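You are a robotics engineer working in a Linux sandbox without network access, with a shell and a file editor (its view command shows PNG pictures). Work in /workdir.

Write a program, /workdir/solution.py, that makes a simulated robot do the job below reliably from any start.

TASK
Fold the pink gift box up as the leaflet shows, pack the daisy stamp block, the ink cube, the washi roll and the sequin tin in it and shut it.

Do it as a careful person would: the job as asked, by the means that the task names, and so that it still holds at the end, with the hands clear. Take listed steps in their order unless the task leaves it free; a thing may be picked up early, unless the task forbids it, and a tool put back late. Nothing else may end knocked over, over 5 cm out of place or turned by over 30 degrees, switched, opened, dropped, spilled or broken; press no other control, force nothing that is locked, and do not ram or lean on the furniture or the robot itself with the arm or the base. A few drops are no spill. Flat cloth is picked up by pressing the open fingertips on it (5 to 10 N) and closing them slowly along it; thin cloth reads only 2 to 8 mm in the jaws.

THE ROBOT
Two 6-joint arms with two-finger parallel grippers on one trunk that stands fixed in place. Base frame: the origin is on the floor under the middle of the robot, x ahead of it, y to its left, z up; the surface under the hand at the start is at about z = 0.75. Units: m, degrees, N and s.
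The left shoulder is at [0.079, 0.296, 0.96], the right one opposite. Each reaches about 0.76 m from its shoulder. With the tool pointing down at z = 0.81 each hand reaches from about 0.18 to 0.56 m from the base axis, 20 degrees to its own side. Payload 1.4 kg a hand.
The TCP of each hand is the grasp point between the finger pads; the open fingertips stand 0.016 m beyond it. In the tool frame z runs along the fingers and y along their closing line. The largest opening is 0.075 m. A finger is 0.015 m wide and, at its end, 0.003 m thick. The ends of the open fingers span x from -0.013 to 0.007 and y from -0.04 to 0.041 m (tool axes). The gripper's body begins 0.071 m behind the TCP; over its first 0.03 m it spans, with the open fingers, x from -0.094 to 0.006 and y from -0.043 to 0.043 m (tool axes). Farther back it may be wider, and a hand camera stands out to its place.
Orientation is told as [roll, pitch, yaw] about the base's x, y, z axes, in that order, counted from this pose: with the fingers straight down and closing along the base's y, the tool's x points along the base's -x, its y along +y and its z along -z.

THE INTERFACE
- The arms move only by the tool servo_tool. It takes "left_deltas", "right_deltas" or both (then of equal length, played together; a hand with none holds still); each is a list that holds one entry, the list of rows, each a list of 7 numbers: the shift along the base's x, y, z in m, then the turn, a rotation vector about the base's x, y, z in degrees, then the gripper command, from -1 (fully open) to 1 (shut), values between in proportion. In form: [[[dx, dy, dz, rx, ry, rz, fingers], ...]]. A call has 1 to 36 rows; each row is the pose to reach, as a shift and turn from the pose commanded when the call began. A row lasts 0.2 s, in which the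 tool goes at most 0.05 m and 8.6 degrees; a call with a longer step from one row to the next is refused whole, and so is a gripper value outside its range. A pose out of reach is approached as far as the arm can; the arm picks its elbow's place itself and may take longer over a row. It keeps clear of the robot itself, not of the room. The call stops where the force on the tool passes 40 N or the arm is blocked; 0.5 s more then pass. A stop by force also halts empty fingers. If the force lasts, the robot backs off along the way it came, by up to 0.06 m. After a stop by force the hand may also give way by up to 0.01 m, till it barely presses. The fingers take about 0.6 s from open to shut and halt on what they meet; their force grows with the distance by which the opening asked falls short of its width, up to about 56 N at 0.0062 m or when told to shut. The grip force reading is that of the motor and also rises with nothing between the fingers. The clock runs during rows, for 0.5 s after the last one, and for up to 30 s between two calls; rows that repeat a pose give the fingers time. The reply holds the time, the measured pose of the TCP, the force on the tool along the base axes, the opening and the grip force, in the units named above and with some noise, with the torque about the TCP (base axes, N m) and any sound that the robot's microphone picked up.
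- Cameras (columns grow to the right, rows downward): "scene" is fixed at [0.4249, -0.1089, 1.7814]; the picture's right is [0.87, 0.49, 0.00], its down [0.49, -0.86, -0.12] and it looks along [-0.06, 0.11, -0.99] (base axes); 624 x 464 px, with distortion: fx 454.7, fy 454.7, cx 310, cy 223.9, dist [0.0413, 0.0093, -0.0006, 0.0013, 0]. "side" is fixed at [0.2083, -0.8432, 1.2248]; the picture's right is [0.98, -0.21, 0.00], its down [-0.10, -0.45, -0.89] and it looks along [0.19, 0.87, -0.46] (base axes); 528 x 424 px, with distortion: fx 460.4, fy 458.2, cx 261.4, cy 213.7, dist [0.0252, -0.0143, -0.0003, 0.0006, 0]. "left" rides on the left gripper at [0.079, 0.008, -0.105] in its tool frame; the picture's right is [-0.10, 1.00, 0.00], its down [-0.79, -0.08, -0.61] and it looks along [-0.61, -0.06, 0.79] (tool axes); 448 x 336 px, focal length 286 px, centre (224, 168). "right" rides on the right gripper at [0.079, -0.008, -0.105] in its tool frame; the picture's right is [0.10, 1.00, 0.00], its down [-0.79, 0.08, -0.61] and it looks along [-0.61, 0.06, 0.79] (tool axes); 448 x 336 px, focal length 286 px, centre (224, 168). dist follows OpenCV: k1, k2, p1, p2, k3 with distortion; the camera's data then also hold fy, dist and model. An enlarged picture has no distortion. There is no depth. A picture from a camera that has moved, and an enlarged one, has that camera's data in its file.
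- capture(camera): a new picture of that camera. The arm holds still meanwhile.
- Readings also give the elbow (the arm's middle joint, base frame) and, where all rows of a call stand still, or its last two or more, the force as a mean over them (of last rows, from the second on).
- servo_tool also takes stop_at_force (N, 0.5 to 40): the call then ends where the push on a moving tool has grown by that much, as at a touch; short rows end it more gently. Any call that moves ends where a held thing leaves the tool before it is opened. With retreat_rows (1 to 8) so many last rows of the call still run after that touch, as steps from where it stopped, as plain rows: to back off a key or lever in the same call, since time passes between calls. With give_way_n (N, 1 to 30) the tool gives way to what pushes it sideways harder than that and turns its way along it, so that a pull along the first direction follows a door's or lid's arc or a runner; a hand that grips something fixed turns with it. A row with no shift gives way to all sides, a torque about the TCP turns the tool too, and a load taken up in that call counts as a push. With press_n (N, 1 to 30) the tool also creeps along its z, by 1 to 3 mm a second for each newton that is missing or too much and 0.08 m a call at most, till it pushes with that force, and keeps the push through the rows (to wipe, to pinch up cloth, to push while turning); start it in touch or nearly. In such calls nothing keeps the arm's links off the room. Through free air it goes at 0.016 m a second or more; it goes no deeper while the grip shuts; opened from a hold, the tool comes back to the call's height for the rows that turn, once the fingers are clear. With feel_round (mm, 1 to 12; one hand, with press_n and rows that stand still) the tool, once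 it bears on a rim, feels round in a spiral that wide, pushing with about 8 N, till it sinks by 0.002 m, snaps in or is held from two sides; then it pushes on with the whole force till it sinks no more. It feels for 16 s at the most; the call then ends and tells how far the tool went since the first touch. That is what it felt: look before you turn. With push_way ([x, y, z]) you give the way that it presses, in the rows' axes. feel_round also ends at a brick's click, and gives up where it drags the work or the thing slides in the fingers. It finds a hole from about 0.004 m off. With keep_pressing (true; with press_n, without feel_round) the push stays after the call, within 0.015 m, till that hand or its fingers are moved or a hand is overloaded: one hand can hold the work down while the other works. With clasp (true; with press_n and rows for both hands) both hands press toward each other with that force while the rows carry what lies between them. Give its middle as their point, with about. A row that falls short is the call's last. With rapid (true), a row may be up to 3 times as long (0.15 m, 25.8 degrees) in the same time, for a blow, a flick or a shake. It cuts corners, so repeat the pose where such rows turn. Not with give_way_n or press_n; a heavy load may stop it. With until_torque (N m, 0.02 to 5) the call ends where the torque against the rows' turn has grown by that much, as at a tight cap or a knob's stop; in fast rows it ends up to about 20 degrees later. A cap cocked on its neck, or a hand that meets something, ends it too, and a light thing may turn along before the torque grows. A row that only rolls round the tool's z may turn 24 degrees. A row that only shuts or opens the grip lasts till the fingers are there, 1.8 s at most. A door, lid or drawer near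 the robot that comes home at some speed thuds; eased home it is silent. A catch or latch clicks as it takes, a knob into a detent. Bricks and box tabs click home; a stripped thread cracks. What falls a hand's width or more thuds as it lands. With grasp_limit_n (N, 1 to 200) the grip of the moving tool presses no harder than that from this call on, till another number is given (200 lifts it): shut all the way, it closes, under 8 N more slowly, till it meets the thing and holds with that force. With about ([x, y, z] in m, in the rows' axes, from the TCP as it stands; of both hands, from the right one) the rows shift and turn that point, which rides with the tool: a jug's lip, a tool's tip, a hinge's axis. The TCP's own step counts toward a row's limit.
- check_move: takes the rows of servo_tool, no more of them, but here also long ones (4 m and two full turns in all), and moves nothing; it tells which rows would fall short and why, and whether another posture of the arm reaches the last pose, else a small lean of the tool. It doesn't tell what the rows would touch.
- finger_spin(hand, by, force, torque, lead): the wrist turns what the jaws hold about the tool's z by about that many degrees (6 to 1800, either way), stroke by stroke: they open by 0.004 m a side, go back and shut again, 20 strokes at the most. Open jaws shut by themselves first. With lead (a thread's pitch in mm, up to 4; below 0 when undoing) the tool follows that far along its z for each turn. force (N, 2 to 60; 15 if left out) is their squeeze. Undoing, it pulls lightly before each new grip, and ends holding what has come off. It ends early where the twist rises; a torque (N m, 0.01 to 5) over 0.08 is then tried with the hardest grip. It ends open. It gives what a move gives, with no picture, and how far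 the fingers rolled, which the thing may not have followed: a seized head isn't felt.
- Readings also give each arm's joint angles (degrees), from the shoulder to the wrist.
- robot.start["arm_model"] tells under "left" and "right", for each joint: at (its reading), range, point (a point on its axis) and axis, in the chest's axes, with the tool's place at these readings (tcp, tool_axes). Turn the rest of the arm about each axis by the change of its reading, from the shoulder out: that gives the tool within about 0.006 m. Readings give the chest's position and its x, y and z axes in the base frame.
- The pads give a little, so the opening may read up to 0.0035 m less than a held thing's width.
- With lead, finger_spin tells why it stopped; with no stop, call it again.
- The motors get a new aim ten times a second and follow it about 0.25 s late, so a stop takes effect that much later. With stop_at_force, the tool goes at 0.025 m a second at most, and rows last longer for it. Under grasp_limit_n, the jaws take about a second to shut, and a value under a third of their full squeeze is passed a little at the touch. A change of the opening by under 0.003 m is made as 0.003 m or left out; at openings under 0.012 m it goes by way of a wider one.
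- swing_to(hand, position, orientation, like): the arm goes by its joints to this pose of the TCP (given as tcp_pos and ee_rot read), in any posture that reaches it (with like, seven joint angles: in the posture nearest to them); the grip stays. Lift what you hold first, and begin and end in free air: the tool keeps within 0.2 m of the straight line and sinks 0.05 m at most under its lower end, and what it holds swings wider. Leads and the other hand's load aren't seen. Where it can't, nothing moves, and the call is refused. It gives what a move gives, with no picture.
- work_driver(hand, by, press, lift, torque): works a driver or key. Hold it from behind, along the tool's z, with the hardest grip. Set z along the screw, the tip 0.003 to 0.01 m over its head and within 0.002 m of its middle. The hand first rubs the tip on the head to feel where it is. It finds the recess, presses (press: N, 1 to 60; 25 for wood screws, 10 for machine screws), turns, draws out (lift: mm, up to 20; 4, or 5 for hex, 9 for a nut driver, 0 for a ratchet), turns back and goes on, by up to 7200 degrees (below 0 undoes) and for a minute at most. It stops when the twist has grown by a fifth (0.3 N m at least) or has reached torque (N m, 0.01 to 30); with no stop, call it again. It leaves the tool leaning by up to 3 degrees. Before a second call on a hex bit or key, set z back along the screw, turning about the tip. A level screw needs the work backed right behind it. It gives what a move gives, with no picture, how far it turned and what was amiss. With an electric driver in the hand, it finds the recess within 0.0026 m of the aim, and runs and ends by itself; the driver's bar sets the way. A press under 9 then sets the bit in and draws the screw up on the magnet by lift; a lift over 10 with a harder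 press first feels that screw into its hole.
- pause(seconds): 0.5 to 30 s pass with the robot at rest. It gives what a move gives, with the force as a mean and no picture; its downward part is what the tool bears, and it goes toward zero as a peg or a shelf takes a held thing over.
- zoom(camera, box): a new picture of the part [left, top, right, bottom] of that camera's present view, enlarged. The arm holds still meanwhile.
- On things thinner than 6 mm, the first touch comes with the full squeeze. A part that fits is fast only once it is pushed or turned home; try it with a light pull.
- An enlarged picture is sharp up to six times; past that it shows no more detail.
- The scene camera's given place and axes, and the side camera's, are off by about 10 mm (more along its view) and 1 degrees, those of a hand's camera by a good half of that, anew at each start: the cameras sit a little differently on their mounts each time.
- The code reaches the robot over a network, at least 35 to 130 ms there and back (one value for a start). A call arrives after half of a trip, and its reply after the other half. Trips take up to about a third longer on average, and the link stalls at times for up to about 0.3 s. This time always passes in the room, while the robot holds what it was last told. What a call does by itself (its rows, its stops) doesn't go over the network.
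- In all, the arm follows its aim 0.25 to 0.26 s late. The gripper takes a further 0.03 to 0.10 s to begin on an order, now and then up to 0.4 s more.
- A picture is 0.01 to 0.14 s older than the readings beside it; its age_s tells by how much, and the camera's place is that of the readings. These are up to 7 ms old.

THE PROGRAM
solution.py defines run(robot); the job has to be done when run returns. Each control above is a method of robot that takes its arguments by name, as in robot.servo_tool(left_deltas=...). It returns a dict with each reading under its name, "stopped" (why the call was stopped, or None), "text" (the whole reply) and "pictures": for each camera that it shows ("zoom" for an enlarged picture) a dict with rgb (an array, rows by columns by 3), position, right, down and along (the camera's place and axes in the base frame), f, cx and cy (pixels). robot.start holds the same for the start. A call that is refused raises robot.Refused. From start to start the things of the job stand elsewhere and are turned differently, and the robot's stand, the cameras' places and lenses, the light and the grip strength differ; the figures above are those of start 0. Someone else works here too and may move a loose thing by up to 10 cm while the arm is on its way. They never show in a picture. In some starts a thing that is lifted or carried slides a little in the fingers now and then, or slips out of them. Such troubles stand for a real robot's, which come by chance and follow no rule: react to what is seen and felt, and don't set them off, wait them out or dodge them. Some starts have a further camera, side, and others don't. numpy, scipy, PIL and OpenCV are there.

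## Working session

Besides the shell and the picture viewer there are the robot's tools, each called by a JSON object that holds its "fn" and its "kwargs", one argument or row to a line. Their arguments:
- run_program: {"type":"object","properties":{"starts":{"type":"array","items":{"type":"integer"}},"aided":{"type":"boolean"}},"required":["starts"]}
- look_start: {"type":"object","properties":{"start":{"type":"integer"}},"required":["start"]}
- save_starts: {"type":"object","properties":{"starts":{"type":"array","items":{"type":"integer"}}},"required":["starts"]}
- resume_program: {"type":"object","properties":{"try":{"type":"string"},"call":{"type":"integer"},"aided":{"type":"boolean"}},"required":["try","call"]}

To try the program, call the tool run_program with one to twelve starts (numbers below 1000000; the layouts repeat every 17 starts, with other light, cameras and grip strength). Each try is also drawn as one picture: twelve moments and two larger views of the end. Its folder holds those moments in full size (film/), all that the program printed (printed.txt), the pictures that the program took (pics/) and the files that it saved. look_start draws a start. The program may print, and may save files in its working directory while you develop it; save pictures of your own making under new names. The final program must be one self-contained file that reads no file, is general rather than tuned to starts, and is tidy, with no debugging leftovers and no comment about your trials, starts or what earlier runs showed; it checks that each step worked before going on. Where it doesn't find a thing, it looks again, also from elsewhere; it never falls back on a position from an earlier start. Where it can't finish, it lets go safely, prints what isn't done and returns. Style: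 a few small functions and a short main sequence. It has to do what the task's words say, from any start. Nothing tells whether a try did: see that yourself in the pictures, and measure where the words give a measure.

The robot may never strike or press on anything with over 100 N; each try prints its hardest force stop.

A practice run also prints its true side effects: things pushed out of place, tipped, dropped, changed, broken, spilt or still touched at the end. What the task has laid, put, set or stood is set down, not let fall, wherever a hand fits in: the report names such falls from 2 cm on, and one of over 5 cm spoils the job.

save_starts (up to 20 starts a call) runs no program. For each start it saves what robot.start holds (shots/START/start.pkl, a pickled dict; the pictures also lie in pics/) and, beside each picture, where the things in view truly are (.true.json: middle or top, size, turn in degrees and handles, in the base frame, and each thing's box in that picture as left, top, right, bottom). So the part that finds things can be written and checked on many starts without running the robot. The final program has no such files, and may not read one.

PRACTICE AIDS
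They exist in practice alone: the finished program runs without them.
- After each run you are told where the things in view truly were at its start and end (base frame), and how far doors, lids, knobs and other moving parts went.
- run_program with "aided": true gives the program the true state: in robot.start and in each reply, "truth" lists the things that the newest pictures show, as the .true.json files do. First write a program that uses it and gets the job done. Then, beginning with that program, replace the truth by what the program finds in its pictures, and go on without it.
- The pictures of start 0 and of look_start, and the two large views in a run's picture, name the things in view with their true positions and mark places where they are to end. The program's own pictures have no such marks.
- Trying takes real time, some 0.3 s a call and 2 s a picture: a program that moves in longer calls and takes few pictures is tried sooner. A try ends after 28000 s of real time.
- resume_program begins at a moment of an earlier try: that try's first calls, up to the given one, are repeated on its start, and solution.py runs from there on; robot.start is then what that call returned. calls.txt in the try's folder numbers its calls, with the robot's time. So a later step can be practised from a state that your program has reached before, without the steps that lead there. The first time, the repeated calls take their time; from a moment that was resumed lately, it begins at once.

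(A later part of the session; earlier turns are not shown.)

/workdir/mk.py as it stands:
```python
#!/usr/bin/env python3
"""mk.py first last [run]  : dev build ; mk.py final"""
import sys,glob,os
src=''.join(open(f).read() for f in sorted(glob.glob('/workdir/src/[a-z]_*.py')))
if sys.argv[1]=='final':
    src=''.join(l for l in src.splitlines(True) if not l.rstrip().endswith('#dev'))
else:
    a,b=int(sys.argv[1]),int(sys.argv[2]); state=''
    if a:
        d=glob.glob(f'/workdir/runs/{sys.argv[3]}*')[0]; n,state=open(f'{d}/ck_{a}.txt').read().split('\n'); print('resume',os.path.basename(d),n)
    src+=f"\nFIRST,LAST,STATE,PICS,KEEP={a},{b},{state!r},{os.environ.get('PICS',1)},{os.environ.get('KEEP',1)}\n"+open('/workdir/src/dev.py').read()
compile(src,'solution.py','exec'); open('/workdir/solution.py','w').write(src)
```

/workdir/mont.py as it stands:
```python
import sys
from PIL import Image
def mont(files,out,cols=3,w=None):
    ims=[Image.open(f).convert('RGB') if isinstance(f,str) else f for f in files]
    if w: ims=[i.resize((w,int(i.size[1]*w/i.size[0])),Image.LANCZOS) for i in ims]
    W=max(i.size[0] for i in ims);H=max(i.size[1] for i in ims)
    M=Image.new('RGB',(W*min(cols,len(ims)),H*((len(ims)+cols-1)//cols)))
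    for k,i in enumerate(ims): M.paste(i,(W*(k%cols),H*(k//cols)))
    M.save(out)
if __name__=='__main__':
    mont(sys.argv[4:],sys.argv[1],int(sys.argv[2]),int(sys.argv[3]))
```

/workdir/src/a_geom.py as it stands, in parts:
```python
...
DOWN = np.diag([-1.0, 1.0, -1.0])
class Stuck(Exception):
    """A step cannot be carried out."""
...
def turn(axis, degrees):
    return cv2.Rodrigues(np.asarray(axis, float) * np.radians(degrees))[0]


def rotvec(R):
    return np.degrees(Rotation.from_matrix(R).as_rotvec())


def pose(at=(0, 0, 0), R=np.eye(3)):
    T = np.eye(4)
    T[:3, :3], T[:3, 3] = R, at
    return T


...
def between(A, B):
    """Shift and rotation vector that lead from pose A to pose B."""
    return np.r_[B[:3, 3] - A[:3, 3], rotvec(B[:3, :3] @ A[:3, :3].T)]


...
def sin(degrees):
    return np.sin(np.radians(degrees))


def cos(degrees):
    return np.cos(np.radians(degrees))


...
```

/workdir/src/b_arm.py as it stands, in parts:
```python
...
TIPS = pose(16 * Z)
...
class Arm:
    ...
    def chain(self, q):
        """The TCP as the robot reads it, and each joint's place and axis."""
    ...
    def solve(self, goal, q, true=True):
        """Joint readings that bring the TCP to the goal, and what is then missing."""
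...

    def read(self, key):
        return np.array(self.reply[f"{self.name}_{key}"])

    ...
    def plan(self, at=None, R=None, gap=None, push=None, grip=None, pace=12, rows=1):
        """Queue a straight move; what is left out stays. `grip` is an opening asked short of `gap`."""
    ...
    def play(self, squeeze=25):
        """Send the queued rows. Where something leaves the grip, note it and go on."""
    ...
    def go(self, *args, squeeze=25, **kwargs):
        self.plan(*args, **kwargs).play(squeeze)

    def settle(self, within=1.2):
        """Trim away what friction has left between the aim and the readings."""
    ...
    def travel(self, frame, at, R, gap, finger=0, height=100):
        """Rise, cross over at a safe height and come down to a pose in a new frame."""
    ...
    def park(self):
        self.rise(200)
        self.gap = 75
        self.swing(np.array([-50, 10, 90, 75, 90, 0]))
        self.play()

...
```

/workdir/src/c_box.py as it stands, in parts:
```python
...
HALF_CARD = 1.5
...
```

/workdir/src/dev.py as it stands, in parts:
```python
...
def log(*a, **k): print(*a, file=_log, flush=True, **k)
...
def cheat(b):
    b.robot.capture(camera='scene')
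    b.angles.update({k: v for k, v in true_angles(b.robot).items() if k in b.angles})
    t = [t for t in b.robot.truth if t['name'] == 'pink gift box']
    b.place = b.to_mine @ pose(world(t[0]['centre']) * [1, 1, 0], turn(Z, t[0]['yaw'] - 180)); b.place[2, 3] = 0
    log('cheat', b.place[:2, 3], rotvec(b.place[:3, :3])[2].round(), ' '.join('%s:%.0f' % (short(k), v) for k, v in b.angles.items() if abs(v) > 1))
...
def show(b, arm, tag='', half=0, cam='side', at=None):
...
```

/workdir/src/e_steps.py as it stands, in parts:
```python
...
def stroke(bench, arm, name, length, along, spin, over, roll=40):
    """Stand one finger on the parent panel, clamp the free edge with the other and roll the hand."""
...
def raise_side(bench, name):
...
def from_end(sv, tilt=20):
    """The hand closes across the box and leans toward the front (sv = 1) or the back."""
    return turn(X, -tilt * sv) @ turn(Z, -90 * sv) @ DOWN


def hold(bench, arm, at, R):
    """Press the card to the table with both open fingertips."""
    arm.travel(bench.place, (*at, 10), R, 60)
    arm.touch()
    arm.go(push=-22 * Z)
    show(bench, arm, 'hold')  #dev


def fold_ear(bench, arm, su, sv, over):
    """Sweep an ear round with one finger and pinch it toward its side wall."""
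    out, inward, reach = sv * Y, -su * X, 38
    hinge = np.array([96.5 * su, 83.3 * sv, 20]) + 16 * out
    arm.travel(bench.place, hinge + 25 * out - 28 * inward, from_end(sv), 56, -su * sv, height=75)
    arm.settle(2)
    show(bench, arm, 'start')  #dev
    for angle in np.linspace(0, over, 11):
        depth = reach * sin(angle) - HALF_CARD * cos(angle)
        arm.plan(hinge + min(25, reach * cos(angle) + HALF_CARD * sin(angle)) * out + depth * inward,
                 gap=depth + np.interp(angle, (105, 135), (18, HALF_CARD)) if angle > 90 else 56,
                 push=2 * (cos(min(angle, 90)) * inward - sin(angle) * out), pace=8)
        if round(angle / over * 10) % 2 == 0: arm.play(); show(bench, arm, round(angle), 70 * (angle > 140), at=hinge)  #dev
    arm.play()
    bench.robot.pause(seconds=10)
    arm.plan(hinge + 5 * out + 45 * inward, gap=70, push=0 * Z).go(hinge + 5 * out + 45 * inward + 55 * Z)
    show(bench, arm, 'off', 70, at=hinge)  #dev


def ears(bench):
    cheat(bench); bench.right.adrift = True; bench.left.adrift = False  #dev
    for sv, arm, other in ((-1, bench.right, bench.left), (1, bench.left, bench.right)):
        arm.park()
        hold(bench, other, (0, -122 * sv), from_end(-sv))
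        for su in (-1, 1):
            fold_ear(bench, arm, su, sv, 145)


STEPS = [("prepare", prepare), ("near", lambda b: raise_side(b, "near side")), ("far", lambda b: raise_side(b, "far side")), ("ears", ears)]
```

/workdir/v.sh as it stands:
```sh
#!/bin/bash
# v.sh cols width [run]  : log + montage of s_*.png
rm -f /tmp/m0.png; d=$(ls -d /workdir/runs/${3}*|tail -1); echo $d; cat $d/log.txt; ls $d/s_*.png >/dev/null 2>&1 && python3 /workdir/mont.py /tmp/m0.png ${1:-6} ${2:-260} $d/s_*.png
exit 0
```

{"fn": "resume_program", "kwargs": {
  "try": "026_start9",
  "call": 162,
  "aided": true
}}

```text
start 9: the program ran to its end; ended at 419 s after 47 calls; force stops 0; side effects: kit box back is still touched; picture: runs/029_start9/film.png
truly, at the start (base frame, m): pink gift box middle [0.398, -0.153, 0.751], turned -177.0 degrees; daisy stamp block middle [0.499, 0.195, 0.768], turned -88.0 degrees; pink gift box inside top [0.398, -0.155, 0.753], turned -177.0 degrees; ink cube middle [0.497, 0.115, 0.768], turned -98.0 degrees; washi roll middle [0.409, 0.198, 0.768], turned 88.0 degrees; sequin tin middle [0.407, 0.118, 0.767], turned -82.0 degrees; order board middle [0.453, 0.156, 0.754], turned -92.0 degrees; pink gift box right front ear middle [0.272, -0.047, 0.751], turned to -0.0 degrees (shut 90.0, open 0.0); pink gift box right side middle [0.278, -0.16, 0.751], turned to 0.0 degrees (shut 90.0, open 0.0); pink gift box front wall middle [0.392, -0.043, 0.751], turned to -0.0 degrees (shut 90.0, open 0.0); pink gift box wall top middle [0.391, -0.015, 0.751], turned to -0.0 degrees (shut 90.0, open 0.0); pink gift box inner wall middle [0.389, 0.012, 0.751], turned to 0.0 degrees (shut 90.0, open 0.0); pink gift box right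 back ear middle [0.284, -0.27, 0.751], turned to 0.0 degrees (shut 90.0, open 0.0); pink gift box back wall middle [0.404, -0.264, 0.751], turned to -0.0 degrees (shut 90.0, open 0.0); pink gift box left front ear middle [0.513, -0.035, 0.751], turned to -0.0 degrees (shut 90.0, open 0.0); pink gift box left side middle [0.519, -0.147, 0.751], turned to 0.0 degrees (shut 90.0, open 0.0)
truly, at the end (base frame, m): pink gift box middle [0.377, -0.155, 0.751], turned -175.0 degrees; daisy stamp block middle [0.499, 0.195, 0.768], turned -88.0 degrees; pink gift box inside top [0.377, -0.156, 0.753], turned -175.0 degrees; ink cube middle [0.497, 0.115, 0.768], turned -98.0 degrees; washi roll middle [0.409, 0.198, 0.768], turned 88.0 degrees; sequin tin middle [0.407, 0.118, 0.767], turned -82.0 degrees; pink gift box back wall middle [0.386, -0.265, 0.751], turned to -0.0 degrees (shut 90.0, open 0.0); pink gift box right front ear middle [0.266, -0.051, 0.775], turned to -1.2 degrees (shut 90.0, open 0.0); pink gift box lid middle [0.396, -0.37, 0.752], turned to 0.2 degrees (shut 90.0, open 0.0); pink gift box right back ear middle [0.286, -0.273, 0.775], turned to 0.8 degrees (shut 90.0, open 0.0); pink gift box left back ear middle [0.484, -0.256, 0.776], turned to 4.5 degrees (shut 90.0, open 0.0); pink gift box right lid wing middle [0.286, -0.383, 0.752], turned to 0.0 degrees (shut 90.0, open 0.0); pink gift box left lid wing middle [0.506, -0.364, 0.752], turned to 0.0 degrees (shut 90.0, open 0.0); pink gift box right side middle [0.276, -0.163, 0.775], turned to 79.4 degrees (shut 90.0, open 0.0); pink gift box wall top middle [0.365, -0.017, 0.752], turned to 0.5 degrees (shut 90.0, open 0.0); pink gift box left side middle [0.476, -0.146, 0.775], turned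 to 81.6 degrees (shut 90.0, open 0.0)
truly, parts that move: pink gift box right front ear turns from 90 (shut) to 0 (open) degrees: -0 at the start, -1.2 to -0 on the way, -1.2 at the end; pink gift box right side turns from 90 (shut) to 0 (open) degrees: 0 at the start, 0 to 110.5 on the way, 79.4 at the end; pink gift box front wall turns from 90 (shut) to 0 (open) degrees: -0 at the start, -0.1 to 1.7 on the way, 0.3 at the end; pink gift box wall top turns from 90 (shut) to 0 (open) degrees: -0 at the start, -0 to 0.5 on the way, 0.5 at the end; pink gift box inner wall turns from 90 (shut) to 0 (open) degrees: 0 at the start, 0 to 0 on the way, -0 at the end; pink gift box right back ear turns from 90 (shut) to 0 (open) degrees: 0 at the start, -1.3 to 14.7 on the way, 0.8 at the end; pink gift box back wall turns from 90 (shut) to 0 (open) degrees: -0 at the start, -5.4 to -0 on the way, -0 at the end; pink gift box left front ear turns from 90 (shut) to 0 (open) degrees: -0 at the start, -0.5 to -0 on the way, -0.5 at the end
```

```bash
cd /workdir && ./v.sh 4 260
```

```text
/workdir/runs/029_start9
cheat [ 366.3 -151.3] 5.0 fs:82 ns:79 nbe:-1
hold l [ -6 124  -3] e [-7  4 -6] F [-1  0 25] Ty-0.4 o61/0 box [0 0 1 0 0] fs:82 nfe:-1 ns:79
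start r [-126 -126   19] e [-1 -1 -1] F [ 1 -1  0] Ty-0.1 o56/0 box [0 0 1 0 0] nbe:-1
0 r [ -94 -124   21] e [4 0 1] F [-3  0  1] Ty0.0 o56/0 box [0 0 1 0 0] nbe:12 ns:94
29 r [ -85 -123   20] e [-6  2  0] F [-4 -1  1] Ty-0.1 o56/0 box [0 0 1 0 0] back:-2 lid:2 nbe:15 ns:105
58 r [ -84 -121   20] e [-19  -1   0] F [-6 -5  8] Ty-0.2 o56/0 box [0 0 2 0 1] back:-4 lid:3 ns:108
87 r [ -88 -111   16] e [-30  -8  -4] F [-3 -6  3] Ty-0.1 o56/0 box [0 0 2 0 1] nbe:13 ns:110
116 r [-94 -92  15] e [-32  -8  -5] F [-5 -3  2] Ty0.0 o46/0 box [0 0 1 0 0] back:-1 nbe:7 ns:109
145 r [-96 -69  17] e [-22   0  -3] F [-1 -3  0] Ty0.0 o25/0 box [0 0 0 0 0] nbe:3
off r [ -50 -105   76] e [1 0 1] F [ 0  1 -1] Ty-0.0 o70/0 box [ 4 -1  1  2  0] nbe:1 ns:80
start r [ 123 -123   19] e [-2  1 -1] F [3 0 0] Ty-0.0 o56/0 box [ 4 -1  1  2  0] 
0 r [  96 -126   18] e [-2 -2 -2] F [4 1 0] Ty0.1 o56/0 box [ 4 -1  1  2  0] fbe:13 fs:101 lid:1
29 r [  91 -126   19] e [12 -1 -1] F [ 6  1 -1] Ty0.0 o56/0 box [ 3 -1  2  2  1] back:-3 fbe:15 fs:105 lid:2
58 r [  86 -122   21] e [21 -1  1] F [ 6 -3 -1] Ty0.0 o56/0 box [2 0 3 1 2] back:-4 fbe:18 fs:108 front:2
87 r [  86 -115   23] e [ 27 -13   3] F [ 6 -6  0] Ty0.0 o56/0 box [2 0 3 1 2] back:-5 fs:110
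116 r [ 92 -95  25] e [ 30 -11   5] F [ 6 -4  0] Ty-0.0 o46/0 box [2 0 1 1 1] back:-3 fbe:13 fs:109
145 r [ 96 -67  25] e [22  2  5] F [ 0 -3  1] Ty-0.0 o25/0 box [1 0 1 1 0] back:-0 fbe:6 fs:106 front:0
off r [  53 -104   73] e [ 1  1 -2] F [-1  0  0] Ty-0.0 o70/0 box [-1 -1  1  0  0] back:-2 fbe:4 fs:82
hold r [  -5 -124    3] e [-2 -2 -2] F [ 1  1 24] Ty-0.2 o60/0 box [-1 -1  0  0  0] back:-0 lid:0
TEXT ["left hand out of reach, approached as far as the arm can: row 28 (row 28: the arm would meet the robot's body; short by 0.006 m and 1.0 degrees)"]
FAILED ears Stuck('the left arm was held up') 
```

View /tmp/m0.png

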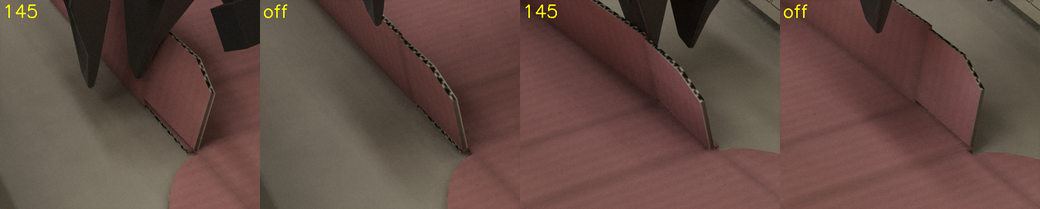

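```bash
cd /workdir
python3 - <<'E'
p='src/b_arm.py'; s=open(p).read()
s=s.replace('''    def read(self''','''    def first_reachable(self, frame, points, turns):
        """The first of the turns in which the fingertips reach all points."""
        for R in turns:
            if all(self.solve(frame @ pose(at, R) @ inv(TIPS), self.home)[1] < 1 for at in points):
                return R
        raise Stuck(f"the {self.name} hand cannot reach")

    def read(self''')
open(p,'w').write(s)
p='src/e_steps.py'; s=open(p).read()
a=s.index("def fold_ear("); b=s.index("def ears(")
s=s[:a]+'''def fold_ear(bench, arm, su, sv, over):
    """Sweep an ear round with one finger and pinch it toward its side wall."""
    out, inward, reach = sv * Y, -su * X, 42
    hinge = np.array([96.5 * su, 83.3 * sv, 16]) + 6 * out
    start = hinge + reach * out - 22 * inward
    R = arm.first_reachable(bench.place, [start - 30 * inward, hinge - reach * out],
                            (turn(X, -22 * sv) @ turn(Z, spin * sv) @ DOWN for spin in range(90, 40, -5)))
    arm.travel(bench.place, start, R, 64, su * sv, height=75)
    arm.settle(2)
    show(bench, arm, 'start %.0f' % rotvec(R @ DOWN)[2])  #dev
    for angle in np.linspace(0, over, 11):
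        depth = reach * sin(angle) - HALF_CARD * cos(angle)
        arm.plan(hinge + (reach * cos(angle) + HALF_CARD * sin(angle)) * out + depth * inward,
                 gap=depth + np.interp(angle, (120, over), (22, HALF_CARD)) if angle > 90 else 64,
                 push=1.5 * (cos(min(angle, 90)) * inward - sin(angle) * out), pace=8)
        if round(angle / over * 10) % 2 == 0: arm.play(); show(bench, arm, round(angle), 70 * (angle > 140), at=hinge)  #dev
    arm.play()
    bench.robot.pause(seconds=10)
    arm.plan(hinge + 5 * out + 45 * inward, gap=70, push=0 * Z).go(hinge + 25 * out + 45 * inward + 55 * Z)
    show(bench, arm, 'off', 70, at=hinge)  #dev


def probe(bench):
    for arm, s in ((bench.left, -1), (bench.right, 1)):
        for r, z in ((250, 50), (350, 50), (450, 50), (520, 50), (350, 200)):
            q0 = arm.solve(pose(arm.points[0] * [1, 1, 0] + [r, 0, z], DOWN), arm.home)[0]
            rows = [np.r_[between(arm.command, arm.chain(q0 + [a, 0, 0, 0, 0, 0])[0]) / [1e3, 1e3, 1e3, 1, 1, 1], -1].tolist() for a in [0] + list(range(30, 90, 2))]
            t = bench.robot.check_move(**{arm.name + '_deltas': [rows]})['text']
            log(arm.name, r, z, q0, arm.chain(q0 + [30, 0, 0, 0, 0, 0])[0][:2, 3], [l[:170] for l in t.split('\\n') if 'row' in l][:1])


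'''+s[b:]
s=s.replace("    for sv, arm, other in","    bench.right.park(); probe(bench)  #dev\n    for sv, arm, other in")
open(p,'w').write(s)
E
./mk.py 3 3 026
```

```text
resume 026_start9 162
```

{"fn": "resume_program", "kwargs": {
  "try": "026_start9",
  "call": 162,
  "aided": true
}}

```text
start 9: the program ran to its end; ended at 422 s after 56 calls; force stops 0; side effects: kit box back is still touched; picture: runs/030_start9/film.png
truly, at the start (base frame, m): pink gift box middle [0.398, -0.153, 0.751], turned -177.0 degrees; daisy stamp block middle [0.499, 0.195, 0.768], turned -88.0 degrees; pink gift box inside top [0.398, -0.155, 0.753], turned -177.0 degrees; ink cube middle [0.497, 0.115, 0.768], turned -98.0 degrees; washi roll middle [0.409, 0.198, 0.768], turned 88.0 degrees; sequin tin middle [0.407, 0.118, 0.767], turned -82.0 degrees; order board middle [0.453, 0.156, 0.754], turned -92.0 degrees; pink gift box right front ear middle [0.272, -0.047, 0.751], turned to -0.0 degrees (shut 90.0, open 0.0); pink gift box right side middle [0.278, -0.16, 0.751], turned to 0.0 degrees (shut 90.0, open 0.0); pink gift box front wall middle [0.392, -0.043, 0.751], turned to -0.0 degrees (shut 90.0, open 0.0); pink gift box wall top middle [0.391, -0.015, 0.751], turned to -0.0 degrees (shut 90.0, open 0.0); pink gift box inner wall middle [0.389, 0.012, 0.751], turned to 0.0 degrees (shut 90.0, open 0.0); pink gift box right back ear middle [0.284, -0.27, 0.751], turned to 0.0 degrees (shut 90.0, open 0.0); pink gift box back wall middle [0.404, -0.264, 0.751], turned to -0.0 degrees (shut 90.0, open 0.0); pink gift box left front ear middle [0.513, -0.035, 0.751], turned to -0.0 degrees (shut 90.0, open 0.0); pink gift box left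 side middle [0.519, -0.147, 0.751], turned to 0.0 degrees (shut 90.0, open 0.0)
truly, at the end (base frame, m): pink gift box middle [0.378, -0.154, 0.752], turned -175.0 degrees; daisy stamp block middle [0.499, 0.195, 0.768], turned -88.0 degrees; pink gift box inside top [0.378, -0.156, 0.753], turned -175.0 degrees; ink cube middle [0.497, 0.115, 0.768], turned -98.0 degrees; washi roll middle [0.409, 0.198, 0.768], turned 88.0 degrees; sequin tin middle [0.407, 0.118, 0.767], turned -82.0 degrees; pink gift box back wall middle [0.388, -0.265, 0.751], turned to -0.0 degrees (shut 90.0, open 0.0); pink gift box right front ear middle [0.266, -0.052, 0.775], turned to -1.2 degrees (shut 90.0, open 0.0); pink gift box right back ear middle [0.312, -0.245, 0.78], turned to 88.0 degrees (shut 90.0, open 0.0); pink gift box left back ear middle [0.459, -0.231, 0.779], turned to 87.5 degrees (shut 90.0, open 0.0); pink gift box lid middle [0.398, -0.37, 0.752], turned to 0.2 degrees (shut 90.0, open 0.0); pink gift box right lid wing middle [0.288, -0.383, 0.752], turned to 0.0 degrees (shut 90.0, open 0.0); pink gift box left lid wing middle [0.508, -0.362, 0.752], turned to 0.0 degrees (shut 90.0, open 0.0); pink gift box inner wall middle [0.362, 0.01, 0.752], turned to -0.0 degrees (shut 90.0, open 0.0); pink gift box right side middle [0.277, -0.164, 0.775], turned to 79.6 degrees (shut 90.0, open 0.0); pink gift box wall top middle [0.365, -0.017, 0.752], turned to 0.4 degrees (shut 90.0, open 0.0)
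truly, parts that move: pink gift box right front ear turns from 90 (shut) to 0 (open) degrees: -0 at the start, -1.2 to -0 on the way, -1.2 at the end; pink gift box right side turns from 90 (shut) to 0 (open) degrees: 0 at the start, 0 to 85.6 on the way, 79.6 at the end; pink gift box front wall turns from 90 (shut) to 0 (open) degrees: -0 at the start, -0.1 to -0 on the way, 0 at the end; pink gift box wall top turns from 90 (shut) to 0 (open) degrees: -0 at the start, -0 to 0.4 on the way, 0.4 at the end; pink gift box inner wall turns from 90 (shut) to 0 (open) degrees: 0 at the start, 0 to 0 on the way, -0 at the end; pink gift box right back ear turns from 90 (shut) to 0 (open) degrees: 0 at the start, -1.3 to 147.9 on the way, 88 at the end; pink gift box back wall turns from 90 (shut) to 0 (open) degrees: -0 at the start, -0.1 to -0 on the way, -0 at the end; pink gift box left front ear turns from 90 (shut) to 0 (open) degrees: -0 at the start, -0.4 to -0 on the way, -0.4 at the end
```

```bash
cd /workdir && ./v.sh 4 260
```

```text
/workdir/runs/030_start9
cheat [ 366.3 -151.3] 5.0 fs:82 ns:79 nbe:-1
left 250 50 [  1.   16.8 129.4  29.2  91.1   3.3] [281.3 168. ] ["left hand would fall short: row 14, 15, 16, 17, 18, 19, 20, 21, 22, 23, 24, 25, 26, 27, 28, 29, 30, 31 (row 14: the arm would meet the robot's body; short by 0.01 m and 2"]
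left 350 50 [  0.6  34.4 101.7  39.1  91.1   2.9] [369.1 118.5] ["left hand would fall short: row 19, 20, 21, 22, 23, 24, 25, 26, 27, 28, 29, 30, 31 (row 19: the arm would meet the robot's body; short by 0.009 m and 2.0 degrees; no clea"]
left 450 50 [ 0.3 56.1 62.4 56.7 91.1  2.7] [457.2  68.8] ["left hand would fall short: row 22, 23, 24, 25, 26, 27, 28, 29, 30, 31 (row 22: the arm would meet the robot's body; short by 0.01 m and 1.0 degrees; no clear posture rea"]
left 520 50 [ 0.3 82.  11.3 80.3 91.1  2.6] [503.5  42.7] ["left hand would fall short: row 1, 2, 3, 5, 6, 7, 8, 9, 10, 11, 12, 13, 14, 15, 16, 17, 18, 19, 20, 21, 22, 23, 24, 25, 26, 27, 28, 29, 30, 31 (row 1: the arm can't take "]
left 350 200 [ 0.5 25.3 80.  70.1 91.1  2.8] [371.3 118.2] ['every row is in reach']
right 250 50 [ -1.2  22.2 122.7  36.   89.7   2.1] [ 288.7 -171.3] ["right hand would fall short: row 15, 16, 17, 18, 19, 20, 21, 22, 23, 24, 25, 26, 27, 28, 29, 30, 31 (row 15: the arm would meet the robot's body; short by 0.008 m and 2.0"]
right 350 50 [-0.8 39.8 93.4 47.5 89.7  2.5] [ 374.7 -121. ] ["right hand would fall short: row 20, 21, 22, 23, 24, 25, 26, 27, 28, 29, 30, 31 (row 20: the arm would meet the robot's body; short by 0.013 m and 2.0 degrees; no clear p"]
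right 450 50 [-0.6 64.1 47.9 68.5 89.7  2.7] [460.2 -71. ] ["right hand would fall short: row 22, 23, 24, 25, 26, 27, 28, 29, 30, 31 (row 22: the arm would meet the robot's body; short by 0.005 m and 1.0 degrees; no clear posture r"]
right 520 50 [-0.5 74.8 27.1 74.5 89.7  2.8] [492.1 -51.9] ["right hand would fall short: row 23, 24, 25, 26, 27, 28, 29, 30, 31 (row 23: the arm would meet the robot's body; short by 0.011 m and 1.0 degrees; no clear posture reach"]
right 350 200 [-0.7 31.  72.  77.6 89.7  2.6] [ 374.4 -120.5] ['every row is in reach']
hold l [ -6 123  -4] e [-7  3 -7] F [-2  2 26] Ty-0.5 o61/0 box [0 0 1 0 0] fs:82 nfe:-1 ns:79
start -89 r [-118 -131   14] e [ 0  0 -2] F [-1 -1 -1] Ty0.0 o65/0 box [0 0 1 0 0] nbe:-1
0 r [ -95 -130   17] e [3 1 1] F [-2  1  0] Ty-0.0 o65/0 box [0 0 1 0 0] nbe:15 ns:83
29 r [ -77 -123   18] e [0 4 2] F [-2  1  1] Ty-0.0 o65/0 box [0 0 1 0 0] nbe:36 ns:85
58 r [ -62 -109   18] e [-1  4  2] F [-2  0  1] Ty0.0 o65/0 box [0 0 1 0 0] nbe:62
87 r [-57 -90  17] e [-2  3  1] F [ 0 -1 -1] Ty0.0 o65/0 box [0 0 1 0 0] nbe:88 ns:80
116 r [-59 -70  16] e [-1  2  0] F [ 1 -2 -1] Ty0.0 o61/0 box [0 0 1 0 0] nbe:116 ns:78
145 r [-74 -54  16] e [-3  2  0] F [ 0 -1  0] Ty0.0 o26/1 box [0 0 1 0 0] nbe:148 ns:86
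off r [ -50 -116   71] e [ 2 -2  0] F [0 1 0] Ty0.0 o70/0 box [0 0 1 0 0] nbe:88 ns:80
start -89 r [ 118 -132   15] e [ 0 -1 -1] F [-2  0 -1] Ty-0.0 o65/0 box [0 0 1 0 0] 
0 r [  90 -130   15] e [-8  1 -1] F [ 4 -1 -1] Ty0.0 o65/0 box [0 0 1 0 0] fbe:20 fs:87
29 r [  71 -125   13] e [-6  2 -3] F [ 4 -1  0] Ty-0.0 o65/0 box [0 0 1 0 0] fbe:41 fs:88
58 r [  57 -109   14] e [-5  4 -2] F [ 2 -3 -1] Ty0.0 o65/0 box [0 0 1 0 0] fbe:66 fs:87
87 r [ 52 -88  15] e [-3  5 -1] F [ 3 -2 -1] Ty-0.0 o65/0 box [0 0 1 0 0] fbe:91 fs:82
116 r [ 54 -69  15] e [-4  3 -1] F [ 2 -2 -2] Ty0.0 o62/0 box [0 0 1 0 0] fbe:114
145 r [ 73 -54  16] e [2 1 0] F [ 2 -2  0] Ty-0.0 o27/0 box [0 0 1 0 0] fbe:146 fs:88
off r [  52 -116   68] e [ 0 -1 -3] F [ 0  1 -1] Ty-0.0 o70/0 box [0 0 1 0 0] fbe:88 fs:81
hold r [  -2 -126    4] e [-1 -2 -2] F [-1  0 24] Ty-0.4 o60/0 box [0 0 1 0 0] 
TEXT ["left hand out of reach, approached as far as the arm can: row 27 (row 27: the arm would meet the robot's body; short by 0.017 m and 1.0 degrees)"]
FAILED ears Stuck('the left arm was held up') 
```

View /tmp/m0.png

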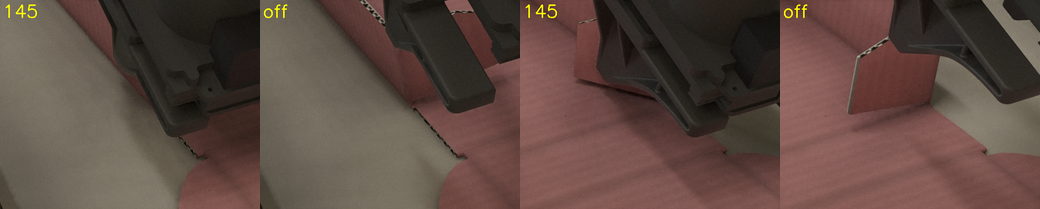

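```bash
cd /workdir
python3 - <<'E'
p='src/e_steps.py'; s=open(p).read()
s=s.replace("arm.travel(bench.place, start, R, 64, su * sv, height=75)","arm.travel(bench.place, start, R, 12, su * sv, height=75)")
s=s.replace("[start - 30 * inward, hinge","[start - 6 * inward, hinge")
s=s.replace("gap=depth + np.interp(angle, (120, over), (22, HALF_CARD)) if angle > 90 else 64,","gap=depth + np.interp(angle, (120, over), (22, HALF_CARD)),")
s=s.replace("if round(angle / over * 10) % 2 == 0:","if round(angle / over * 10) in (2, 8, 10):")
a=s.index("def probe(")
s=s[:a]+'''def ears(bench, sv):
    cheat(bench); bench.left.adrift = bench.right.adrift = True  #dev
    arm, other = (bench.left, bench.right)[::sv]
    arm.park()
    hold(bench, other, (0, -118 * sv), from_end(-sv))
    for su in (-1, 1):
        fold_ear(bench, arm, su, sv, 145)


def lift_front(bench):
    cheat(bench); bench.left.adrift = bench.right.adrift = True  #dev
    bench.right.near = False
    stroke(bench, bench.right, "top", 51.8, -20, 90, 0)


def toward(degrees):
    return cos(degrees) * Y + sin(degrees) * Z


def roll_front(bench):
    arm = bench.left

    def lean(degrees):
        return turn(X, -degrees) @ DOWN

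    def tip(front, over):
        return (86.5 * Y + HALF_CARD * Z + 48.2 * toward(front) + 6.6 * toward(front + min(over, 90))
                + 30 * toward(front + over) + HALF_CARD * toward(front + over - 90))

    arm.travel(bench.place, (0, 200, 8), lean(48), 0, -1, height=80)
    arm.settle()
    show(bench, arm, 'start')  #dev
    arm.go((0, 174, 8), pace=8)
    show(bench, arm, 'under', 80)  #dev
    for front in range(0, 91, 10):
        arm.plan(tip(front, 24), push=2.5 * toward(front + 100))
        if front % 30 == 0: arm.play(); show(bench, arm, front, 80 * (front == 90))  #dev
    for over, tilt, gap in ((45, 32, 0), (45, 32, 60), (60, 32, 58), (75, 31, 54), (90, 30, 50), (105, 25, 45),
                            (120, 19, 40), (135, 12, 34), (150, 5, 26), (170, 0, 16)):
        arm.go(tip(90, over), lean(tilt), gap, push=-5 * (toward(over) if over <= 90 else sin(over) * Z))
        show(bench, arm, over, 80 * (over in (90, 135)))  #dev
    arm.go(gap=9, grip=0, rows=4, squeeze=40)
    show(bench, arm, 'squeezed', 80)  #dev
    arm.go(gap=40)
    arm.park()
    show(bench, arm, 'off', 110, at=(0, 86, 25))  #dev


STEPS = [("prepare", prepare), ("near", lambda b: raise_side(b, "near side")), ("far", lambda b: raise_side(b, "far side")), ("lift", lift_front), ("back ears", lambda b: ears(b, -1)), ("front ears", lambda b: ears(b, 1)), ("front", roll_front)]
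'''
open(p,'w').write(s)
E
./mk.py 3 6 026
```

```text
resume 026_start9 162
```

{"fn": "resume_program", "kwargs": {
  "try": "026_start9",
  "call": 162,
  "aided": true
}}

```text
start 9: the program ran to its end; ended at 536 s after 112 calls; force stops 0; side effects: kit box back is still touched; picture: runs/031_start9/film.png
truly, at the start (base frame, m): pink gift box middle [0.398, -0.153, 0.751], turned -177.0 degrees; daisy stamp block middle [0.499, 0.195, 0.768], turned -88.0 degrees; pink gift box inside top [0.398, -0.155, 0.753], turned -177.0 degrees; ink cube middle [0.497, 0.115, 0.768], turned -98.0 degrees; washi roll middle [0.409, 0.198, 0.768], turned 88.0 degrees; sequin tin middle [0.407, 0.118, 0.767], turned -82.0 degrees; order board middle [0.453, 0.156, 0.754], turned -92.0 degrees; pink gift box right front ear middle [0.272, -0.047, 0.751], turned to -0.0 degrees (shut 90.0, open 0.0); pink gift box right side middle [0.278, -0.16, 0.751], turned to 0.0 degrees (shut 90.0, open 0.0); pink gift box front wall middle [0.392, -0.043, 0.751], turned to -0.0 degrees (shut 90.0, open 0.0); pink gift box wall top middle [0.391, -0.015, 0.751], turned to -0.0 degrees (shut 90.0, open 0.0); pink gift box inner wall middle [0.389, 0.012, 0.751], turned to 0.0 degrees (shut 90.0, open 0.0); pink gift box right back ear middle [0.284, -0.27, 0.751], turned to 0.0 degrees (shut 90.0, open 0.0); pink gift box back wall middle [0.404, -0.264, 0.751], turned to -0.0 degrees (shut 90.0, open 0.0); pink gift box left front ear middle [0.513, -0.035, 0.751], turned to -0.0 degrees (shut 90.0, open 0.0); pink gift box left side middle [0.519, -0.147, 0.751], turned to 0.0 degrees (shut 90.0, open 0.0)
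truly, at the end (base frame, m): pink gift box middle [0.379, -0.156, 0.752], turned -175.0 degrees; daisy stamp block middle [0.499, 0.195, 0.768], turned -88.0 degrees; pink gift box inside top [0.379, -0.158, 0.754], turned -175.0 degrees; ink cube middle [0.497, 0.115, 0.768], turned -98.0 degrees; washi roll middle [0.409, 0.198, 0.768], turned 88.0 degrees; sequin tin middle [0.407, 0.118, 0.767], turned -82.0 degrees; pink gift box back wall middle [0.389, -0.267, 0.751], turned to 0.6 degrees (shut 90.0, open 0.0); pink gift box right back ear middle [0.307, -0.248, 0.783], turned to 87.1 degrees (shut 90.0, open 0.0); pink gift box left back ear middle [0.464, -0.235, 0.782], turned to 85.7 degrees (shut 90.0, open 0.0); pink gift box lid middle [0.398, -0.372, 0.752], turned to 0.2 degrees (shut 90.0, open 0.0); pink gift box right lid wing middle [0.288, -0.385, 0.752], turned to 0.0 degrees (shut 90.0, open 0.0); pink gift box left lid wing middle [0.509, -0.365, 0.752], turned to 0.0 degrees (shut 90.0, open 0.0); pink gift box right side middle [0.275, -0.166, 0.775], turned to 69.6 degrees (shut 90.0, open 0.0); pink gift box left side middle [0.483, -0.148, 0.776], turned to 73.1 degrees (shut 90.0, open 0.0); pink gift box lid flap middle [0.407, -0.473, 0.752], turned to 0.0 degrees (shut 90.0, open 0.0); pink gift box left front ear middle [0.447, -0.067, 0.785], turned to 88.6 degrees (shut 90.0, open 0.0)
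truly, parts that move: pink gift box right front ear turns from 90 (shut) to 0 (open) degrees: -0 at the start, -1.2 to 137.9 on the way, 106.9 at the end; pink gift box right side turns from 90 (shut) to 0 (open) degrees: 0 at the start, 0 to 85.9 on the way, 69.6 at the end; pink gift box front wall turns from 90 (shut) to 0 (open) degrees: -0 at the start, -0.1 to 95.8 on the way, 95.8 at the end; pink gift box wall top turns from 90 (shut) to 0 (open) degrees: -0 at the start, -0 to 42.2 on the way, 19.8 at the end; pink gift box inner wall turns from 90 (shut) to 0 (open) degrees: 0 at the start, -0.3 to 15.3 on the way, 2.2 at the end; pink gift box right back ear turns from 90 (shut) to 0 (open) degrees: 0 at the start, -1.3 to 147.4 on the way, 87.1 at the end; pink gift box back wall turns from 90 (shut) to 0 (open) degrees: -0 at the start, -0.1 to 28.1 on the way, 0.6 at the end; pink gift box left front ear turns from 90 (shut) to 0 (open) degrees: -0 at the start, -0.4 to 149 on the way, 88.6 at the end
```

```bash
cd /workdir && ./v.sh 5 260
```

```text
/workdir/runs/031_start9
cheat [ 366.3 -151.3] 5.0 fs:82 ns:79 nbe:-1
touch r [ 21 -21   2] e [0 0 0] F [1 1 6] Ty0.2 o75/0 box [0 0 1 0 0] fs:82 nbe:-1 nfe:-1 ns:79
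clamp r [ 20 -21  -2] e [0 0 0] F [-1  0 25] Ty-0.3 o72/11 box [0 1 1 0 0] 
roll r [ 22 -23  -3] e [ 2 -2 -1] F [ 1 -1 26] Ty-0.5 o60/6 box [0 1 1 0 0] inner:15 top:42
off r [ 17 -17  59] e [-4  3 -1] F [ 2 -2  0] Ty-0.0 o75/0 box [ 0 -2  1  0  0] inner:0 top:16
== done 3 lift call 180 sim 342 real 26
cheat [ 366.3 -153.3] 5.0 top:16 fs:82 ns:79 nfe:-1 nbe:-1
hold l [ -8 123  -3] e [-7  4 -6] F [ 0  0 24] Ty0.3 o60/0 box [0 0 1 0 0] 
start -89 r [-118 -131   15] e [ 1  0 -1] F [-1 -1 -2] Ty-0.0 o12/0 box [0 0 1 0 0] 
29 r [ -75 -126   18] e [3 0 2] F [-3  0  1] Ty0.0 o41/0 box [0 0 0 0 0] nbe:34 ns:85
116 r [-60 -69  16] e [-2  3  0] F [ 1 -2 -1] Ty0.0 o61/0 box [0 0 0 0 0] nbe:117 ns:78
145 r [-74 -53  17] e [-3  2  1] F [ 0 -2 -1] Ty-0.0 o26/0 box [0 0 1 0 0] nbe:147 ns:86
off r [ -51 -116   71] e [ 1 -2  0] F [ 0  0 -2] Ty-0.0 o70/0 box [0 0 1 0 0] nbe:88 ns:80
start -89 r [ 120 -132   16] e [2 0 0] F [-3  1  0] Ty-0.0 o12/0 box [0 0 1 0 0] 
29 r [  73 -125   12] e [-5  2 -4] F [ 3 -1  0] Ty0.0 o41/0 box [0 0 0 0 0] fbe:38 fs:85
116 r [ 55 -68  15] e [-3  5 -1] F [ 2 -1 -1] Ty-0.0 o62/0 box [0 0 0 0 0] fbe:115 fs:81
145 r [ 73 -54  15] e [ 2  1 -1] F [ 2 -3  0] Ty0.0 o27/0 box [0 0 1 0 0] fbe:145 fs:87
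off r [  52 -114   67] e [ 1  1 -4] F [ 0  0 -1] Ty0.0 o70/0 box [0 0 1 0 0] fbe:86 fs:81
== done 4 back ears call 213 sim 417 real 109
cheat [ 366.3 -153.3] 5.0 top:16 fs:81 fbe:86 ns:79 nfe:-1 nbe:-1
hold r [  -2 -122    3] e [-2 -2 -2] F [-2  1 24] Ty-0.4 o62/0 box [0 1 0 0 0] 
start 49 l [-119  134   15] e [-1  3 -1] F [-1  1  1] Ty-0.0 o12/0 box [0 1 0 0 0] 
29 l [-76 125  18] e [ 2 -2  2] F [-2  1  0] Ty-0.1 o41/0 box [0 1 1 0 0] nfe:34 ns:83
116 l [-57  71  19] e [ 1 -1  3] F [-1  2  0] Ty-0.0 o62/0 box [0 1 0 0 0] nfe:112 ns:78
145 l [-63  60  16] e [9 5 0] F [1 3 2] Ty-0.0 o27/0 box [0 1 0 0 0] nfe:130 ns:74
off l [-52 114  69] e [-1 -1 -2] F [ 0 -1 -1] Ty-0.0 o70/0 box [0 0 0 0 0] nfe:82
start 64 l [119 130  15] e [ 0 -1 -1] F [-2  1  0] Ty-0.1 o12/0 box [0 0 0 0 0] 
29 l [ 69 129  11] e [-8  2 -5] F [ 2 -1 -1] Ty0.0 o41/0 box [0 0 1 0 0] ffe:39
116 l [59 70 17] e [ 0 -2  1] F [-2  4  0] Ty-0.0 o62/0 box [0 0 1 0 0] ffe:112 fs:79
145 l [75 55 18] e [ 4 -1  2] F [-2  2  2] Ty0.0 o29/0 box [0 0 0 0 0] ffe:145 fs:88
off l [ 50 116  69] e [-1  1 -2] F [ 0 -1 -1] Ty-0.0 o70/0 box [0 0 0 0 0] ffe:89 fs:81
== done 5 front ears call 246 sim 498 real 198
start l [  1 199   8] e [ 1 -1  0] F [ 0  0 -2] Ty-0.1 o0/21 box [0 0 0 0 0] 
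under l [  0 179   3] e [ 0  5 -5] F [-1  3  1] Ty0.1 o0/21 box [0 0 0 0 0] inner:1
0 l [  1 174  11] e [ 1  5 -4] F [-1  3 -2] Ty-0.1 o0/21 box [0 0 0 0 0] front:1 inner:4 top:21
30 l [  2 150  60] e [ 2 -1  6] F [ 1  2 -1] Ty-0.0 o0/20 box [ 0 -1 14  0  9] back:9 front:8 inner:6 top:27
60 l [  1 123  78] e [ 1  7 -1] F [-1  8  2] Ty-0.0 o0/21 box [ 0 -4 27  0 18] back:18 front:11 inner:4 top:25
90 l [-5 83 87] e [-5 10  3] F [-7 14  7] Ty-0.8 o0/21 box [  0 -10  41   0  28] back:28 front:15 inner:1 top:20
45 l [-4 86 57] e [ -4  24 -20] F [-1  9  2] Ty0.0 o0/20 box [ 2 -3 20  0 13] back:13 front:60 inner:-0 top:12
45 l [-3 80 55] e [ -3  18 -21] F [2 3 0] Ty0.0 o60/0 box [ 2 -2 18  0 12] back:12 front:85 nfe:88
60 l [-4 83 40] e [ -4  27 -29] F [-2  8  1] Ty-0.0 o57/0 box [ 1 -1 11  0  7] back:7
75 l [-4 87 27] e [ -4  35 -34] F [-1  7  2] Ty0.0 o53/0 box [ 1 -1  5  0  3] back:3 front:83
90 l [-4 90 18] e [ -4  40 -34] F [-1  6  2] Ty-0.0 o50/0 box [ 1 -1  1  0  0] back:0 front:80 nfe:86
105 l [-5 88 17] e [ -5  37 -27] F [-2  7  4] Ty0.0 o45/0 box [ 1 -1  0  0  0] front:84 nfe:87
120 l [-6 87 15] e [ -6  34 -21] F [-1  6  3] Ty0.1 o41/0 box [ 1 -1  0  0  0] ffe:91 front:90 nfe:92
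135 l [-6 87 15] e [ -6  29 -15] F [-2  6  3] Ty0.0 o33/0 box [ 1 -1  0  0  0] ffe:106 front:93 nfe:97 top:14
150 l [-6 90 16] e [-6 27 -9] F [-3  6  3] Ty0.0 o26/0 box [ 1 -1  0  0  0] ffe:114 front:94 inner:1 nfe:100 top:18
170 l [-5 93 17] e [-5 20 -4] F [-3  7  2] Ty0.0 o16/0 box [ 1 -1  1  0  0] ffe:108 inner:2 nfe:99 top:20
squeezed l [-4 90 18] e [-4 16 -3] F [-3  6  1] Ty-0.0 o0/0 box [ 1 -1  2  0  1] back:1 ffe:98 front:92 inner:5 ns:70 top:25
off l [-32 645 229] e [ 2  0 -1] F [2 1 1] Ty0.0 o75/0 box [1 0 1 0 1] ffe:89 fs:73 ns:70
== done 6 front call 274 sim 536 real 244
```

View /tmp/m0.png

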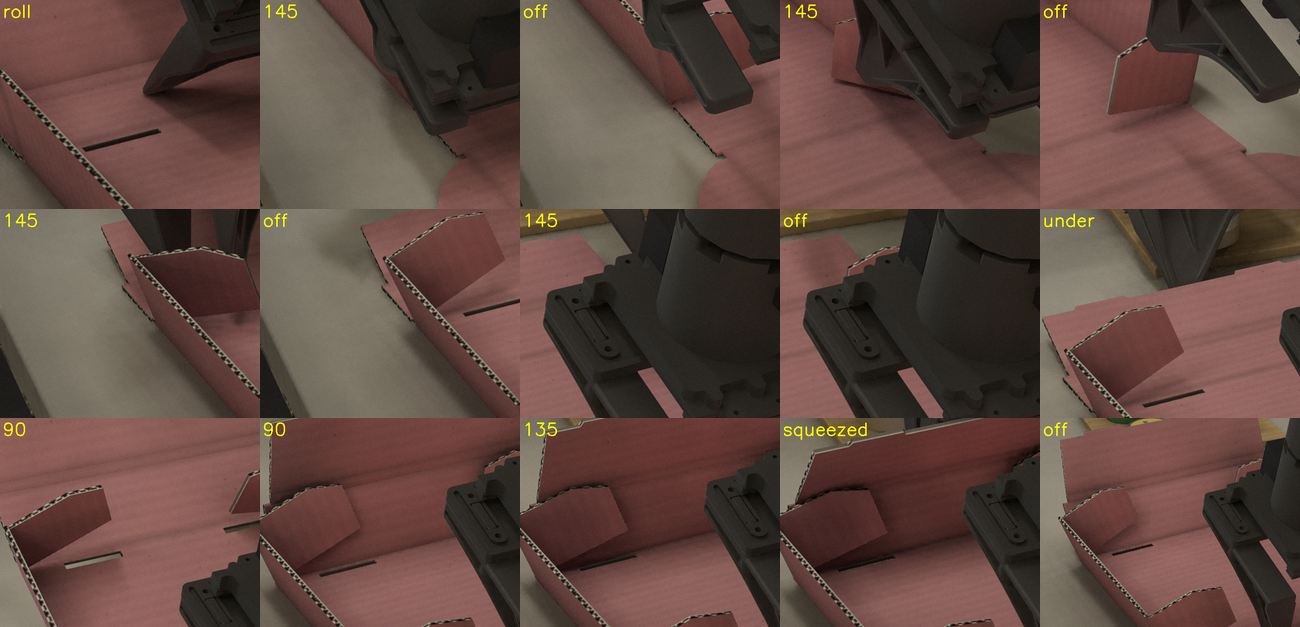

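```bash
cd /workdir
python3 - <<'E'
p='src/e_steps.py'; s=open(p).read()
s=s.replace("def hold(bench, arm, at, R):","def hold(bench, arm, at, R, gap=60):").replace("(*at, 10), R, 60)","(*at, 10), R, gap)")
s=s.replace("    arm.travel(bench.place, (0, 200, 8), lean(48)","    arm.park()\n    hold(bench, bench.right, (-25, -35), lean(-22), 4)\n    cheat(bench)  #dev\n    arm.travel(bench.place, (0, 200, 8), lean(48)")
s=s.replace("arm.plan(tip(front, 24), push=2.5 * toward(front + 100))","arm.plan(tip(front, 34), push=2.5 * toward(front + 110))")
s=s.replace("push=-5 * (toward(over) if over <= 90 else sin(over) * Z))","push=-5 * sin(over) * Z - np.interp(over, (45, 75), (2, 0)) * Y)")
s=s.replace("(45, 32, 0), (45, 32, 60), (60, 32, 58)","(50, 32, 0), (50, 32, 60), (60, 32, 58)")
open(p,'w').write(s)
E
./mk.py 6 6 031
```

```text
resume 031_start9 246
```

{"fn": "resume_program", "kwargs": {
  "try": "031_start9",
  "call": 246,
  "aided": true
}}

```text
start 9: the program ran to its end; ended at 553 s after 33 calls; force stops 0; side effects: kit box is still touched; picture: runs/032_start9/film.png
truly, at the start (base frame, m): pink gift box middle [0.398, -0.153, 0.751], turned -177.0 degrees; daisy stamp block middle [0.499, 0.195, 0.768], turned -88.0 degrees; pink gift box inside top [0.398, -0.155, 0.753], turned -177.0 degrees; ink cube middle [0.497, 0.115, 0.768], turned -98.0 degrees; washi roll middle [0.409, 0.198, 0.768], turned 88.0 degrees; sequin tin middle [0.407, 0.118, 0.767], turned -82.0 degrees; order board middle [0.453, 0.156, 0.754], turned -92.0 degrees; pink gift box right front ear middle [0.272, -0.047, 0.751], turned to -0.0 degrees (shut 90.0, open 0.0); pink gift box right side middle [0.278, -0.16, 0.751], turned to 0.0 degrees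 (shut 90.0, open 0.0); pink gift box front wall middle [0.392, -0.043, 0.751], turned to -0.0 degrees (shut 90.0, open 0.0); pink gift box wall top middle [0.391, -0.015, 0.751], turned to -0.0 degrees (shut 90.0, open 0.0); pink gift box inner wall middle [0.389, 0.012, 0.751], turned to 0.0 degrees (shut 90.0, open 0.0); pink gift box right back ear middle [0.284, -0.27, 0.751], turned to 0.0 degrees (shut 90.0, open 0.0); pink gift box back wall middle [0.404, -0.264, 0.751], turned to -0.0 degrees (shut 90.0, open 0.0); pink gift box left front ear middle [0.513, -0.035, 0.751], turned to -0.0 degrees (shut 90.0, open 0.0); pink gift box left side middle [0.519, -0.147, 0.751], turned to 0.0 degrees (shut 90.0, open 0.0)
truly, at the end (base frame, m): pink gift box middle [0.378, -0.155, 0.751], turned -175.0 degrees; daisy stamp block middle [0.499, 0.195, 0.768], turned -88.0 degrees; pink gift box inside top [0.378, -0.157, 0.753], turned -175.0 degrees; ink cube middle [0.497, 0.115, 0.768], turned -98.0 degrees; washi roll middle [0.409, 0.198, 0.768], turned 88.0 degrees; sequin tin middle [0.407, 0.118, 0.767], turned -82.0 degrees; pink gift box right back ear middle [0.312, -0.246, 0.78], turned to 87.7 degrees (shut 90.0, open 0.0); pink gift box back wall middle [0.388, -0.266, 0.751], turned to 0.0 degrees (shut 90.0, open 0.0); pink gift box right side middle [0.278, -0.165, 0.775], turned to 79.8 degrees (shut 90.0, open 0.0); pink gift box left back ear middle [0.459, -0.233, 0.779], turned to 86.3 degrees (shut 90.0, open 0.0); pink gift box left side middle [0.477, -0.146, 0.775], turned to 82.0 degrees (shut 90.0, open 0.0); pink gift box right front ear middle [0.298, -0.075, 0.78], turned to 82.2 degrees (shut 90.0, open 0.0); pink gift box front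 wall middle [0.369, -0.054, 0.771], turned to 52.3 degrees (shut 90.0, open 0.0); pink gift box left front ear middle [0.441, -0.065, 0.779], turned to 88.6 degrees (shut 90.0, open 0.0); pink gift box wall top middle [0.367, -0.04, 0.793], turned to 39.9 degrees (shut 90.0, open 0.0); pink gift box inner wall middle [0.368, -0.044, 0.82], turned to 6.7 degrees (shut 90.0, open 0.0)
truly, parts that move: pink gift box right front ear turns from 90 (shut) to 0 (open) degrees: -0 at the start, -1.2 to 137.9 on the way, 82.2 at the end; pink gift box right side turns from 90 (shut) to 0 (open) degrees: 0 at the start, 0 to 85.9 on the way, 79.8 at the end; pink gift box front wall turns from 90 (shut) to 0 (open) degrees: -0 at the start, -0.1 to 93.2 on the way, 52.3 at the end; pink gift box wall top turns from 90 (shut) to 0 (open) degrees: -0 at the start, -0 to 70.7 on the way, 39.9 at the end; pink gift box inner wall turns from 90 (shut) to 0 (open) degrees: 0 at the start, 0 to 18.4 on the way, 6.7 at the end; pink gift box right back ear turns from 90 (shut) to 0 (open) degrees: 0 at the start, -1.3 to 147.4 on the way, 87.7 at the end; pink gift box back wall turns from 90 (shut) to 0 (open) degrees: -0 at the start, -0.1 to -0 on the way, 0 at the end; pink gift box left front ear turns from 90 (shut) to 0 (open) degrees: -0 at the start, -0.4 to 149 on the way, 88.6 at the end
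```

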